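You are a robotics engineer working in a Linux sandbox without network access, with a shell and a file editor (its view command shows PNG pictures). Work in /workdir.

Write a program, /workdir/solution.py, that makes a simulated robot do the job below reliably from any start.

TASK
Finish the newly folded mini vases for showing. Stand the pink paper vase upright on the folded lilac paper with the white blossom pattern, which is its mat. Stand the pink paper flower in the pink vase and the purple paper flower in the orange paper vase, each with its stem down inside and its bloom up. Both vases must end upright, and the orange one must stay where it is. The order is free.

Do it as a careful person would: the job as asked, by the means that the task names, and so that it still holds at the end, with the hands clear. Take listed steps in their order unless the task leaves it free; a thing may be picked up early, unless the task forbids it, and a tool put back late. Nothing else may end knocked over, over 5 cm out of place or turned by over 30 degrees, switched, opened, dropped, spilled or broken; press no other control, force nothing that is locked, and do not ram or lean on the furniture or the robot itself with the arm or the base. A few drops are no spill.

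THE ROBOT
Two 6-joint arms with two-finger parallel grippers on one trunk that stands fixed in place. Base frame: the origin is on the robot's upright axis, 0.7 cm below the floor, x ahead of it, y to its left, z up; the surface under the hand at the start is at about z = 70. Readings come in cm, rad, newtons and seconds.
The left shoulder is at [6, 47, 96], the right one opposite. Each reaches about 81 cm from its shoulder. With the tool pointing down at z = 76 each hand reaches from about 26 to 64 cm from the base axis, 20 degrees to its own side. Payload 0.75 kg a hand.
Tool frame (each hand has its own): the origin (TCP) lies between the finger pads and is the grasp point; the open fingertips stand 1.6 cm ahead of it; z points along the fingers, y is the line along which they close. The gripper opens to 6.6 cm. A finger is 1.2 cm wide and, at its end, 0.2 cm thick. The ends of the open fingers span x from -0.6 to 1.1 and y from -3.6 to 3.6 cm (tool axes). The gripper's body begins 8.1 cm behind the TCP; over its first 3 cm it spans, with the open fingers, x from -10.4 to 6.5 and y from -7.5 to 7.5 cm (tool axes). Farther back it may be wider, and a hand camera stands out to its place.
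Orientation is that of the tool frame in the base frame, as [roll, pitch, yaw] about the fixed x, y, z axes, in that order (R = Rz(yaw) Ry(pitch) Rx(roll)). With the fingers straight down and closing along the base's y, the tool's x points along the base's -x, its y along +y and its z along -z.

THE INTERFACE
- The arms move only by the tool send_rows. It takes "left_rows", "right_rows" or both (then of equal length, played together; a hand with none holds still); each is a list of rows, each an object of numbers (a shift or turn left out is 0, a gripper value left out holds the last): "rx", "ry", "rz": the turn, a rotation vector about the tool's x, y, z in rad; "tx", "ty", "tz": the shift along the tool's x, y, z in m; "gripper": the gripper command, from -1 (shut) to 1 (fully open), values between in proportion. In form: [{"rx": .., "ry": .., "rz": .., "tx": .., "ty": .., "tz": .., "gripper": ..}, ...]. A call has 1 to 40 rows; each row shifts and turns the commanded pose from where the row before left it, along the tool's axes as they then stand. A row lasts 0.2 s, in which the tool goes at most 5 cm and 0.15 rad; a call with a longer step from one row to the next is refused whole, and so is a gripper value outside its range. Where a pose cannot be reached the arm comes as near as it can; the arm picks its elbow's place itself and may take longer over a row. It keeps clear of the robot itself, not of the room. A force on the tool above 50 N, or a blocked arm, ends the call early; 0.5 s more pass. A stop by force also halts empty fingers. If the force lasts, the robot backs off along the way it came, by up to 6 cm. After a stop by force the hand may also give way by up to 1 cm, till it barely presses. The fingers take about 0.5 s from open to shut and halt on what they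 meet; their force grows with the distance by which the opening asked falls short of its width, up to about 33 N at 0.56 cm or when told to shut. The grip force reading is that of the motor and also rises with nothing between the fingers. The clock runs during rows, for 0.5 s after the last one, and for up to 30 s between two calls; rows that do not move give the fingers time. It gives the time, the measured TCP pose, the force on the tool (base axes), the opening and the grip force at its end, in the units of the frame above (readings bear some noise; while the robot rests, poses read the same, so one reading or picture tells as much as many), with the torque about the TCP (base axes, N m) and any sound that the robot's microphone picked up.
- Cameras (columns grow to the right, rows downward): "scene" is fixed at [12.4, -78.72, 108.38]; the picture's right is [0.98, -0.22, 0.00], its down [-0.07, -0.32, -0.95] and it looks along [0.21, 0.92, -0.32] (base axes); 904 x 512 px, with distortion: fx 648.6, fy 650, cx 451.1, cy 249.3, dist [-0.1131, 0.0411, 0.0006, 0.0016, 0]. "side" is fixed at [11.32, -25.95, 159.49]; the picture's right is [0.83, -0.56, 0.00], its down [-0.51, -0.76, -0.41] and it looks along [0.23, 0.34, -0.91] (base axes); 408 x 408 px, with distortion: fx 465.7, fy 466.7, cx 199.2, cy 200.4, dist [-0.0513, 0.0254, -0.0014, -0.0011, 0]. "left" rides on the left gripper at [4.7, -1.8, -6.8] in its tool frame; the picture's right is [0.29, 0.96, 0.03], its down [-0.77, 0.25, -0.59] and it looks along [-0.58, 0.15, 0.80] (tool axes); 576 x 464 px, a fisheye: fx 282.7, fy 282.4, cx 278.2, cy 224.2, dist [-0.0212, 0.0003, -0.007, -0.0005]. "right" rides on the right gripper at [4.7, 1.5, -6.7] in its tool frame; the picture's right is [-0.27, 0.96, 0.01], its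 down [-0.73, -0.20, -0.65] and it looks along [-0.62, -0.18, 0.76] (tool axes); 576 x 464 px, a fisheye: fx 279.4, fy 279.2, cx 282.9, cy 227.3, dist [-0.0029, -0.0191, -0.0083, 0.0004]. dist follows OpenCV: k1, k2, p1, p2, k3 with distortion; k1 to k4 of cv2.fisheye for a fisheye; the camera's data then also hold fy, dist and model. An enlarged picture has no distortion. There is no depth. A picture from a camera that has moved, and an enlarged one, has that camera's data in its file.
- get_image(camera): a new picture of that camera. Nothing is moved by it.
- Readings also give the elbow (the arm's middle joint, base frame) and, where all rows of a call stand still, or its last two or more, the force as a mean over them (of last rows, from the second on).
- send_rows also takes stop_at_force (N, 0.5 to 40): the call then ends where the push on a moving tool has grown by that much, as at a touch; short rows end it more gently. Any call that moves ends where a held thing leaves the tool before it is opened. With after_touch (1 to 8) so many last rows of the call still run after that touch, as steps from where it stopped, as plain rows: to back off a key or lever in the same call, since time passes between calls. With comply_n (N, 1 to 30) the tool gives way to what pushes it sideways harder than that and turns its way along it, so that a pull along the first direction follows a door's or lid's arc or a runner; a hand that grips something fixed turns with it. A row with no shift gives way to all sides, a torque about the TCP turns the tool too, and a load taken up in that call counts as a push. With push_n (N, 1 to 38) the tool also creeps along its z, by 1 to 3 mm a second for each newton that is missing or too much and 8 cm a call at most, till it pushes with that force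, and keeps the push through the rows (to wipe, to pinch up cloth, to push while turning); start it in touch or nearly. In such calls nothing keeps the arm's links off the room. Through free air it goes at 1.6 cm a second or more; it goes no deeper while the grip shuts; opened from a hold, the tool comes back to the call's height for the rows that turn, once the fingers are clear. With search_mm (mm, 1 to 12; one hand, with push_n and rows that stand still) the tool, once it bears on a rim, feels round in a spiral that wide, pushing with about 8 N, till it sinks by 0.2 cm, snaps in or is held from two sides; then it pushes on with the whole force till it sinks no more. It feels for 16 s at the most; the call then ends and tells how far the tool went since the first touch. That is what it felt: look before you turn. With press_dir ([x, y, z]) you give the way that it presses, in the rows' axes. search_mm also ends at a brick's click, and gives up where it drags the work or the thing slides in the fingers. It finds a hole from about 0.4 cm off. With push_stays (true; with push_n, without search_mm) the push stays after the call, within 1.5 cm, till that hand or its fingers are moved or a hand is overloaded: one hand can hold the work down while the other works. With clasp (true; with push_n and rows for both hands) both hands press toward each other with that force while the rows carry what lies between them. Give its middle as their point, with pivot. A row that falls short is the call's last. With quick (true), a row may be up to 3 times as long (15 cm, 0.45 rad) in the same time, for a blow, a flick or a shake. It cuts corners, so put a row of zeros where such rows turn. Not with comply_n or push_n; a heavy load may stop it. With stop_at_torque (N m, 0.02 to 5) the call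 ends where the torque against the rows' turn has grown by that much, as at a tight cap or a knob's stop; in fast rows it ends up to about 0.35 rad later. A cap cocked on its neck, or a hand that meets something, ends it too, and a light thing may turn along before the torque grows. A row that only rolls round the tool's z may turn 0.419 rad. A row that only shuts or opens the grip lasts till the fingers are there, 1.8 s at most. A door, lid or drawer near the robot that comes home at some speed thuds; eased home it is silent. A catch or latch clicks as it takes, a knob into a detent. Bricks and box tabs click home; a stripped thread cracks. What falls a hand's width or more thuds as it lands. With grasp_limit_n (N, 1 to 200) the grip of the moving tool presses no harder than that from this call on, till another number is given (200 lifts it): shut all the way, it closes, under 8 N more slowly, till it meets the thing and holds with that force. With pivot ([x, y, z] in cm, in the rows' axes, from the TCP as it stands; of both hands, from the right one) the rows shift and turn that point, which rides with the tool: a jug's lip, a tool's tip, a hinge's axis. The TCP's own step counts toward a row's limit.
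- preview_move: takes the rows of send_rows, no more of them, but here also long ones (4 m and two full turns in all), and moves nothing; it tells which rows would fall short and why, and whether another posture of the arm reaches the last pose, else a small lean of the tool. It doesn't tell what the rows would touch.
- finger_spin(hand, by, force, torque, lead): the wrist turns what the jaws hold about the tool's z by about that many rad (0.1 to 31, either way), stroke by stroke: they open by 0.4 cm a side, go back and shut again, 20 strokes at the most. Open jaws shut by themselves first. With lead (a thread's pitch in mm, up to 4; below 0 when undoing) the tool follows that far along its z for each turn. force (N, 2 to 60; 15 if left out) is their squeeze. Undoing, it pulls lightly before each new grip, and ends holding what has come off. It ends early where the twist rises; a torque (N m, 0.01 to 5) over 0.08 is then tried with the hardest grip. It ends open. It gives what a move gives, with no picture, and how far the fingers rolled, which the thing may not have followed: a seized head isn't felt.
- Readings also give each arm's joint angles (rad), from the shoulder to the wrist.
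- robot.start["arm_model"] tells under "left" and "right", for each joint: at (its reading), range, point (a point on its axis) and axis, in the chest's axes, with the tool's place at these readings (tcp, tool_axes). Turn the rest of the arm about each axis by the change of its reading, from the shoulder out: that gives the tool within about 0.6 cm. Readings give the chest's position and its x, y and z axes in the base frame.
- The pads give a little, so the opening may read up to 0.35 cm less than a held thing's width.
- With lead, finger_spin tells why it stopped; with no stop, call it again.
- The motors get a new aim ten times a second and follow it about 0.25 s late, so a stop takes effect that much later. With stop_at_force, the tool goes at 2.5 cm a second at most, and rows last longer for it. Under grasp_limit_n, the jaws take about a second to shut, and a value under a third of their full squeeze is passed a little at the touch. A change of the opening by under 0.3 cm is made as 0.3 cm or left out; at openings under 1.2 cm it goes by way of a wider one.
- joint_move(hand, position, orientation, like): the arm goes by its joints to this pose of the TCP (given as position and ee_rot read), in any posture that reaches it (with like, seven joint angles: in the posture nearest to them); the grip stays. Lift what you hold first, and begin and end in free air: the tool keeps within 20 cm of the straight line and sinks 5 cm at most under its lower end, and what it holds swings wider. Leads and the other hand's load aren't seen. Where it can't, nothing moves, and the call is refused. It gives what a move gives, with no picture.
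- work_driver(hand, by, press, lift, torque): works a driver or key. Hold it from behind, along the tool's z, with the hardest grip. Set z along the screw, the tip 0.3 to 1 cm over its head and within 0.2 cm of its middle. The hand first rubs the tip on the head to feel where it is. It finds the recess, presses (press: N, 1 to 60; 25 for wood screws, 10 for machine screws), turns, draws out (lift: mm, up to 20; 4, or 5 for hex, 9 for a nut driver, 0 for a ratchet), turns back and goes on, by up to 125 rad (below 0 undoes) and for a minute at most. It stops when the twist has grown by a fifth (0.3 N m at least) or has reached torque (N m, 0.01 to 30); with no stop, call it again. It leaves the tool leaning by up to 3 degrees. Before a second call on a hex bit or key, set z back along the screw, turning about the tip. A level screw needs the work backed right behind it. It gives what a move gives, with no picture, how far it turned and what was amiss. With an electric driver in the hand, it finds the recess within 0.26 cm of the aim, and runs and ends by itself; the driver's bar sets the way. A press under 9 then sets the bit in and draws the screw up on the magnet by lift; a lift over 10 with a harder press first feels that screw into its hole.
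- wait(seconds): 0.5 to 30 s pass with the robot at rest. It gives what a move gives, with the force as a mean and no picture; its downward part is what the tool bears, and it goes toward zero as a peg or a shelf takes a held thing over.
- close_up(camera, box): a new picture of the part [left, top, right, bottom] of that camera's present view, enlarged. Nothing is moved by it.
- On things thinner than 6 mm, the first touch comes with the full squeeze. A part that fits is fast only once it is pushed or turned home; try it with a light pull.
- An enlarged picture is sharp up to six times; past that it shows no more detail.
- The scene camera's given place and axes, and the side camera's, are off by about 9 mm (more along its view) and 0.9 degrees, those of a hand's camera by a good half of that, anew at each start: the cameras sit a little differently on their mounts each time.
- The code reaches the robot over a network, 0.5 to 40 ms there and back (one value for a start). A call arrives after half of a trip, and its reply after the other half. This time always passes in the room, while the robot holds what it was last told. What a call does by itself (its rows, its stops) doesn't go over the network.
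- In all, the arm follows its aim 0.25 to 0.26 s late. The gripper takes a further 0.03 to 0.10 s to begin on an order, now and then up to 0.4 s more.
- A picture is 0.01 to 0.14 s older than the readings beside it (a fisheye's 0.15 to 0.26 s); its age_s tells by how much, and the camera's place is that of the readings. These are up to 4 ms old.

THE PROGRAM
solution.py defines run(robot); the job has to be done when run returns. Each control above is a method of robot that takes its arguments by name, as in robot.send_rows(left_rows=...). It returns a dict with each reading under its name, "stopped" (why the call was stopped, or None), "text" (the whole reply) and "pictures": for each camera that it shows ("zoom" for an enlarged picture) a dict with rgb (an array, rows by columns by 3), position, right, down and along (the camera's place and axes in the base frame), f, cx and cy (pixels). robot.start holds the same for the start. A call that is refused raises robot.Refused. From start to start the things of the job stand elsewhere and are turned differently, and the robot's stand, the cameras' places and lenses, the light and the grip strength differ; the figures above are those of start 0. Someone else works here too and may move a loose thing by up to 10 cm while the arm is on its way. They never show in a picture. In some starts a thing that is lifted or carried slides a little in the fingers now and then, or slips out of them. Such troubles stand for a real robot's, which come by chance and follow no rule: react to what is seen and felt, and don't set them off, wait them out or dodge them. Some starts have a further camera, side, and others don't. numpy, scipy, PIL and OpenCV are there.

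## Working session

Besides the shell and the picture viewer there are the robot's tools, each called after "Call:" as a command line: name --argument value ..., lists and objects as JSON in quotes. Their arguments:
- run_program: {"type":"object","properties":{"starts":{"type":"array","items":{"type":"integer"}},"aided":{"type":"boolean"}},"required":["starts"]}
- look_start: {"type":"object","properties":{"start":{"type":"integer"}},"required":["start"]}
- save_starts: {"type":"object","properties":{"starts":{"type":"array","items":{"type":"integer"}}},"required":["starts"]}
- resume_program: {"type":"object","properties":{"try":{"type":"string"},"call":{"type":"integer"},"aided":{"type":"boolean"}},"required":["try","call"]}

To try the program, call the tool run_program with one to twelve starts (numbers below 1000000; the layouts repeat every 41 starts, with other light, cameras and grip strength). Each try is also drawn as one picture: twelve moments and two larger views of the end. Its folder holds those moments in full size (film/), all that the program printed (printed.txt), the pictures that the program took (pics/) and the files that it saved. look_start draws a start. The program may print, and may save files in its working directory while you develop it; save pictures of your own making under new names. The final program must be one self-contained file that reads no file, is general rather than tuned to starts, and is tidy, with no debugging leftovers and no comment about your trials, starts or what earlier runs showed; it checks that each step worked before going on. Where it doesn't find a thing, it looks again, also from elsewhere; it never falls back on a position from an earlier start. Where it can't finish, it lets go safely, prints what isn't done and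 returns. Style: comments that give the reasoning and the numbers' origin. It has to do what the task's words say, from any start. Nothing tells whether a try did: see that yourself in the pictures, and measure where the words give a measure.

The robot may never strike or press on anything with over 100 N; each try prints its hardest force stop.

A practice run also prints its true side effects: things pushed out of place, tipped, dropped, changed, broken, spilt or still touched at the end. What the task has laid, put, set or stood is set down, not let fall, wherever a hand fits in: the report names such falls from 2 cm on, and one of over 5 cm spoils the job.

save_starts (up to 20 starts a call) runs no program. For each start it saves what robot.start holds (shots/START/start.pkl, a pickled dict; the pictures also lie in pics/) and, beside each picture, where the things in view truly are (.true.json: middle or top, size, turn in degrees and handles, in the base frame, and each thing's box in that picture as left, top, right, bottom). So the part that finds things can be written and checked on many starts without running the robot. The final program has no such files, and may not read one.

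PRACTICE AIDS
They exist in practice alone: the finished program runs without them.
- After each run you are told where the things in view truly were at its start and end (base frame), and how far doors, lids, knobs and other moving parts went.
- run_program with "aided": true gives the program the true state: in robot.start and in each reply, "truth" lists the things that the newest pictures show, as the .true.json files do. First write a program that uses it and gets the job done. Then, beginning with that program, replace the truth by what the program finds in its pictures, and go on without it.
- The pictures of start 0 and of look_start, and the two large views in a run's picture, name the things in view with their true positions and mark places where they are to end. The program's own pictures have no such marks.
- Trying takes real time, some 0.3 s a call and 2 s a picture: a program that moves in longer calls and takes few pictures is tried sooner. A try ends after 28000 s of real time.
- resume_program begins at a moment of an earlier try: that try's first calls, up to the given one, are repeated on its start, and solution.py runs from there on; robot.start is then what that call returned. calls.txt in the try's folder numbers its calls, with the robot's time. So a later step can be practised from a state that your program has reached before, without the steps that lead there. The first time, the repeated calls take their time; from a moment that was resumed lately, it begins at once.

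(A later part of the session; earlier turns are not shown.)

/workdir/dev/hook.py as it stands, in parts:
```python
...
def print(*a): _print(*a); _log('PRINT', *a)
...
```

```bash
cd /workdir && sed -n 1400,1640p solution.py
```

```text
    return tools[costs.argmin()]


# ---------------------------------------------------------------------------------------------
# The job
# ---------------------------------------------------------------------------------------------

TRIES = 7       # rounds for each of the three steps
VANTAGES = (24, 33, 42)     # distances of the lookouts from the shoulders


def persist(action, *arguments):
    """Repeat a harmless short move that a stop has cut off."""
    for _ in range(3):
        with contextlib.suppress(Setback):
            return action(*arguments)


class Job:
    def __init__(self, robot):
        self.estimate = Estimate()
        self.arms = [Arm(robot, name, self.estimate) for name in ("left", "right")]
        self.arms[0].other, self.arms[1].other = self.arms[::-1]
        self.scene = Scene(robot, self.estimate, self.arms)
        # The pink vase comes first, while it is still empty and steady.
        self.steps = self.scene.things[1:]
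        self.moves = {thing: [] for thing in self.steps}

    def work(self):
        """Look at the whole table and do the next thing that is due, till nothing is."""
        tries, doubts = dict.fromkeys(self.steps, 0), 0
        while True:
            self.stand_back(VANTAGES[doubts % len(VANTAGES)])
            self.scene.survey()
            thing = next((t for t in self.steps if not self.done(t) and tries[t] < TRIES), None)
            if not thing:
                return
            tries[thing] += 1
            place_found = thing.vase.found if thing.vase else self.scene.mat_found
            if thing.planted or not (thing.found and place_found):
                print(f"Looking again for {thing.name} and its place.")
                doubts += 1
                continue
            try:
                self.advance(thing)
                doubts = 0
            except Setback as setback:
                print(f"Setback: {setback}.")

    def done(self, thing):
        scene, scale = self.scene, self.estimate.scale
        if not thing.found:
            return False
        if not thing.vase:      # its foot, 1.65 to each side, is to be on the mat
            return (scene.mat and thing.upright()
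                    and scene.mat.margin(origin(thing.pose())) > 1.65 * scale)
        if not (thing.planted and thing.vase.found and thing.vase.upright()):
            return False
        # At rest, only a stem in the vase holds the bloom up there, leaning by 35 degrees at most.
        in_vase = inverse(thing.vase.pose()) @ thing.pose()
        bloom = carried(in_vase, FLOWER.coloured_middle * scale)[0] / scale
        return length(bloom[:2]) < 3.7 and VASE_HEIGHT + 1 < bloom[2] < VASE_HEIGHT + 4.5

    def report(self):
        undone = [f"{thing.name} is not seen standing "
                  + (f"in {thing.vase.name}" if thing.vase else "on its mat")
                  for thing in self.steps if not self.done(thing)]
        print(f"Not done: {'; '.join(undone)}." if undone else "Both vases are ready for showing.")

    def advance(self, thing):
        """Move a thing to its place, or at least to a handier one."""
        scene = self.scene
        if thing.vase and not thing.vase.upright():
            raise Setback(f"{thing.vase.name} is not upright")
        target = InVase(scene, thing.vase) if thing.vase else OnMat(scene)
        move = best_move(scene, thing, target, self.moves[thing])
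        self.moves[thing].append(move)
        resting = thing.pose()
        self.take(move.arm, thing, move.grip)
        # What cannot be brought there is put aside; what cannot be put aside is simply lowered.
        for attempt in range(5):
            target = move.target if attempt < 3 else OnTable(*free_spots(scene, thing, resting))
            try:
                self.bring(thing, target)
                thing.planted = bool(target.vase)
                break
            except Setback as setback:
                print(f"Setback: {setback}.")
            if not thing.holder:
                break
        else:
            self.lower(thing)
        self.release(move.arm, thing)

    def travel(self, arm, goal):
        arm.follow(Planner(self.scene, arm).route(goal), BRISK)

    def stand_back(self, reach):
        """Bring both hands to their lookouts; one may have to wait for the other to make room."""
        for arm in 2 * self.arms:
            goal = lookout(self.scene, arm, reach)
            if length(origin(goal) - origin(arm.tool())) > 6:
                with contextlib.suppress(Setback):
                    self.travel(arm, goal)
                    arm.open_to(FULL_GAP)       # its camera looks through between the fingers

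    def take(self, arm, thing, grip):
        scene, gap = self.scene, opening(thing, self.estimate.scale)
        arm.open_to(FULL_GAP)
        self.travel(arm, backed_off(thing.pose() @ grip))
        scene.sight_fingers(arm)
        clear, higher = arm.tool(), 0.0
        try:
            for _ in range(3):
                arm.open_to(gap)
                for distance in (2.5, 0.0, 0.0):        # the last look is with the fingers in place
                    before = thing.pose()
                    if not scene.locate(thing) and distance or apart(thing.pose(), before) > 2:
                        raise Setback(f"{thing.name} is no longer where it was")
                    arm.settle(shift(higher * Z) @ backed_off(thing.pose() @ grip, distance))
                felt = arm.pinch(*thing.widths * self.estimate.scale, thing.squeeze)
                lying = thing.place
                if felt:
                    thing.place = Place(self.estimate, thing.pose(), [1] * 6, arm)
                else:
                    arm.open_to(gap)
                persist(arm.glide, shift(2.5 * Z) @ arm.tool())
                if felt and self.check_hold(thing) or thing.holder:
                    return
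                thing.place = lying
                # Fingers that felt something yet lift nothing have dragged on the table;
                # those that felt nothing have passed over the leaf.
                higher += 0.15 if felt else -0.1
            raise Setback(f"{thing.name} does not come up with the hand")
        except Setback:
            persist(arm.glide, clear)
            raise

    def check_hold(self, thing):
        """Measure how a thing sits in the hand. False if it isn't seen there; it has lost its
        holder then, unless it is still felt."""
        scene, arm = self.scene, thing.holder
        if scene.look(thing):
            centres, radii = scene.balls(thing)
            gaps = length(centres - carried(arm.tool(), FINGERTIP)) - radii
            if gaps.min() < 0.7 and (scene.height(thing) > 0.6 or arm.squeeze > TOUCHING):
                return True
        if thing.found or arm.squeeze < TOUCHING:
            thing.place = Place(self.estimate, thing.pose(), [1] * 6)
        return False

    def bring(self, thing, target):
        """Carry a held thing over the target and lower it, ready to be let go."""
        arm = thing.holder
        grip = inverse(thing.pose()) @ arm.tool()
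        poses, costs = goal_costs(Planner(self.scene, arm, [target.vase]), thing, target, grip)
        if costs.min() >= 100:
            raise Setback(f"{thing.name} cannot be brought there as it sits in the hand")
        goal = poses[costs.argmin()]
        above = target.above(goal, grip)
        path = Planner(self.scene, arm).route(above, thing)
        try:
            arm.follow(path, LADEN)
            (self.insert if target.vase else self.set_down)(thing, target, goal)
        except Setback:
            if thing.holder and self.check_hold(thing) or thing.holder:
                persist(arm.glide, shift(max(above[2, 3] - arm.tool()[2, 3], 0) * Z) @ arm.tool())
            raise

    def take_aim(self, thing, target, goal):
        """Measure a held thing and its target anew; return the goal and grip as they now are."""
        arm = thing.holder
        # To set a thing down it is enough to feel it; for the vase's mouth it has to be seen.
        if not self.check_hold(thing) and (target.vase or not thing.holder):
            raise Setback(f"{thing.name} is not seen in the {arm.name} hand")
        in_view = target.look()
        grip = inverse(thing.pose()) @ arm.tool()
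        poses, _ = target.poses(grip)
        if not in_view or apart(poses, goal).min() > 3:
            raise Setback(f"the place for {thing.name} is no longer where it was")
        return poses[apart(poses, goal).argmin()], grip

    def set_down(self, thing, target, goal):
        goal, grip = self.take_aim(thing, target, goal)
        # A correction may dip by 6 mm. So it is lined up first, and goes straight down in one move.
        thing.holder.settle(target.raised(goal, 1.2) @ grip)
        thing.holder.glide(goal @ grip, SLOW)

    def insert(self, flower, target, goal):
        """Lower the stem to just over the rim, half way in and home, with a look before each."""
        stage = 0
        for _ in range(8):
            goal, grip = self.take_aim(flower, target, goal)
            rises = target.depth(grip) + 1.0, target.depth(grip) / 2, 0.0
            # Down to the rim nothing is in the way; from there it must be within 2.5 mm of line.
            off = difference(target.raised(goal, rises[stage - 1]), flower.pose())
            if stage == 0 or length(off * (1, 1, 0, 4, 4, 0)) < 0.25:
                stage += 1
            flower.holder.settle(target.raised(goal, rises[stage - 1]) @ grip)
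            if stage == len(rises):
                return
        raise Setback(f"{flower.name} does not come into line with its vase")

    def lower(self, thing):
        """Lower a held thing straight down, as far as nothing is in the way."""
        scene, arm = self.scene, thing.holder
        drops = np.linspace(0, scene.height(thing) - 0.2, 30)[:, None] * Z
        planner = Planner(scene, arm)
        costs = (planner.crowding(*scene.balls(thing, shift(-drops) @ thing.pose()))
                 + planner.strain(arm.solve(shift(-drops) @ arm.tool()), arm.gap))
        free = np.logical_and.accumulate(costs < 100).sum()
        if free:
            persist(arm.glide, shift(-drops[free - 1]) @ arm.tool())

    def let_go(self):
        for thing in self.steps:
            if thing.holder:
                self.lower(thing)
                self.release(thing.holder, thing)

    def release(self, arm, thing):
        thing.place = Place(self.estimate, thing.pose(), [1] * 6)
        # A bloom may come to lean on a finger. Opening wide would then drag it and the vase along.
        arm.open_to(arm.gap + LOOSE if thing.planted else opening(thing, self.estimate.scale))
        for goal in (withdrawn(arm.tool()), backed_off(arm.tool())):
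            if arm.line(goal) is not None:
                return persist(arm.glide, goal)


def run(robot):
    job = Job(robot)
    try:
        job.work()
    except (robot.Refused, np.linalg.LinAlgError) as trouble:
        print(f"Cannot go on: {trouble}")
        job.let_go()
    job.report()
```

```bash
cd /workdir && ls runs/059_start231/film && python - <<'E'
import glob
from PIL import Image
fs = sorted(glob.glob('runs/059_start231/film/*'))
for f in fs: print(f, Image.open(f).size)
wide = [f for f in fs if Image.open(f).size[0] > 1.5 * Image.open(f).size[1]]
im = Image.open(wide[11] if len(wide) > 11 else wide[-1]); w, h = im.size
im.crop((int(.08*w), int(.38*h), int(.44*w), int(.80*h))).resize((1000, 660), Image.LANCZOS).save('dev/end231_zoom.png')
E
for s in $(seq 224 235); do echo -n "$s: "; tr '\n' ' ' < runs/059_start$s/printed.txt | tail -c 200; echo; done
```

```text
00_0s.png
01_20s.png
02_49s.png
03_72s.png
04_92s.png
05_116s.png
06_148s.png
07_187s.png
08_235s.png
09_286s.png
10_346s.png
11_407s.png
runs/059_start231/film/00_0s.png (640, 400)
runs/059_start231/film/01_20s.png (640, 400)
runs/059_start231/film/02_49s.png (640, 400)
runs/059_start231/film/03_72s.png (640, 400)
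runs/059_start231/film/04_92s.png (640, 400)
runs/059_start231/film/05_116s.png (640, 400)
runs/059_start231/film/06_148s.png (640, 400)
runs/059_start231/film/07_187s.png (640, 400)
runs/059_start231/film/08_235s.png (640, 400)
runs/059_start231/film/09_286s.png (640, 400)
runs/059_start231/film/10_346s.png (640, 400)
runs/059_start231/film/11_407s.png (640, 400)
224: Both vases are ready for showing. 
225: Setback: the purple flower is no longer where it was. Both vases are ready for showing. 
226: Both vases are ready for showing. 
227: Both vases are ready for showing. 
228: Both vases are ready for showing. 
229: Both vases are ready for showing. 
230: Setback: the pink flower is no longer where it was. Both vases are ready for showing. 
231: Setback: the pink flower is no longer where it was. Both vases are ready for showing. 
232: Setback: the purple flower is no longer where it was. Both vases are ready for showing. 
233: Both vases are ready for showing. 
234: Setback: the pink flower is no longer where it was. Both vases are ready for showing. 
235: Both vases are ready for showing. 
```

View /workdir/dev/end231_zoom.png

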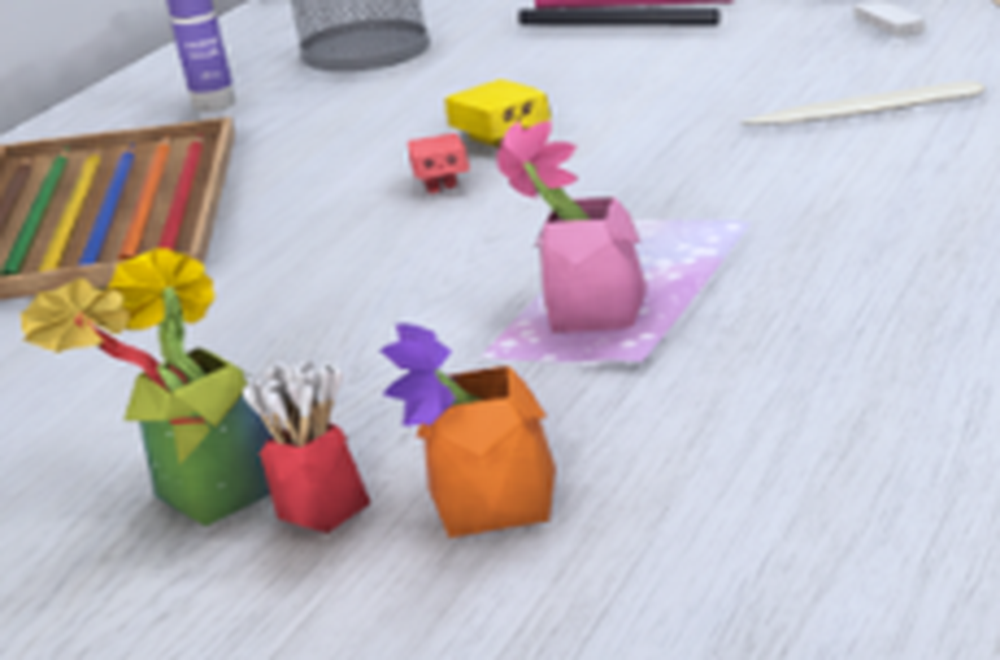

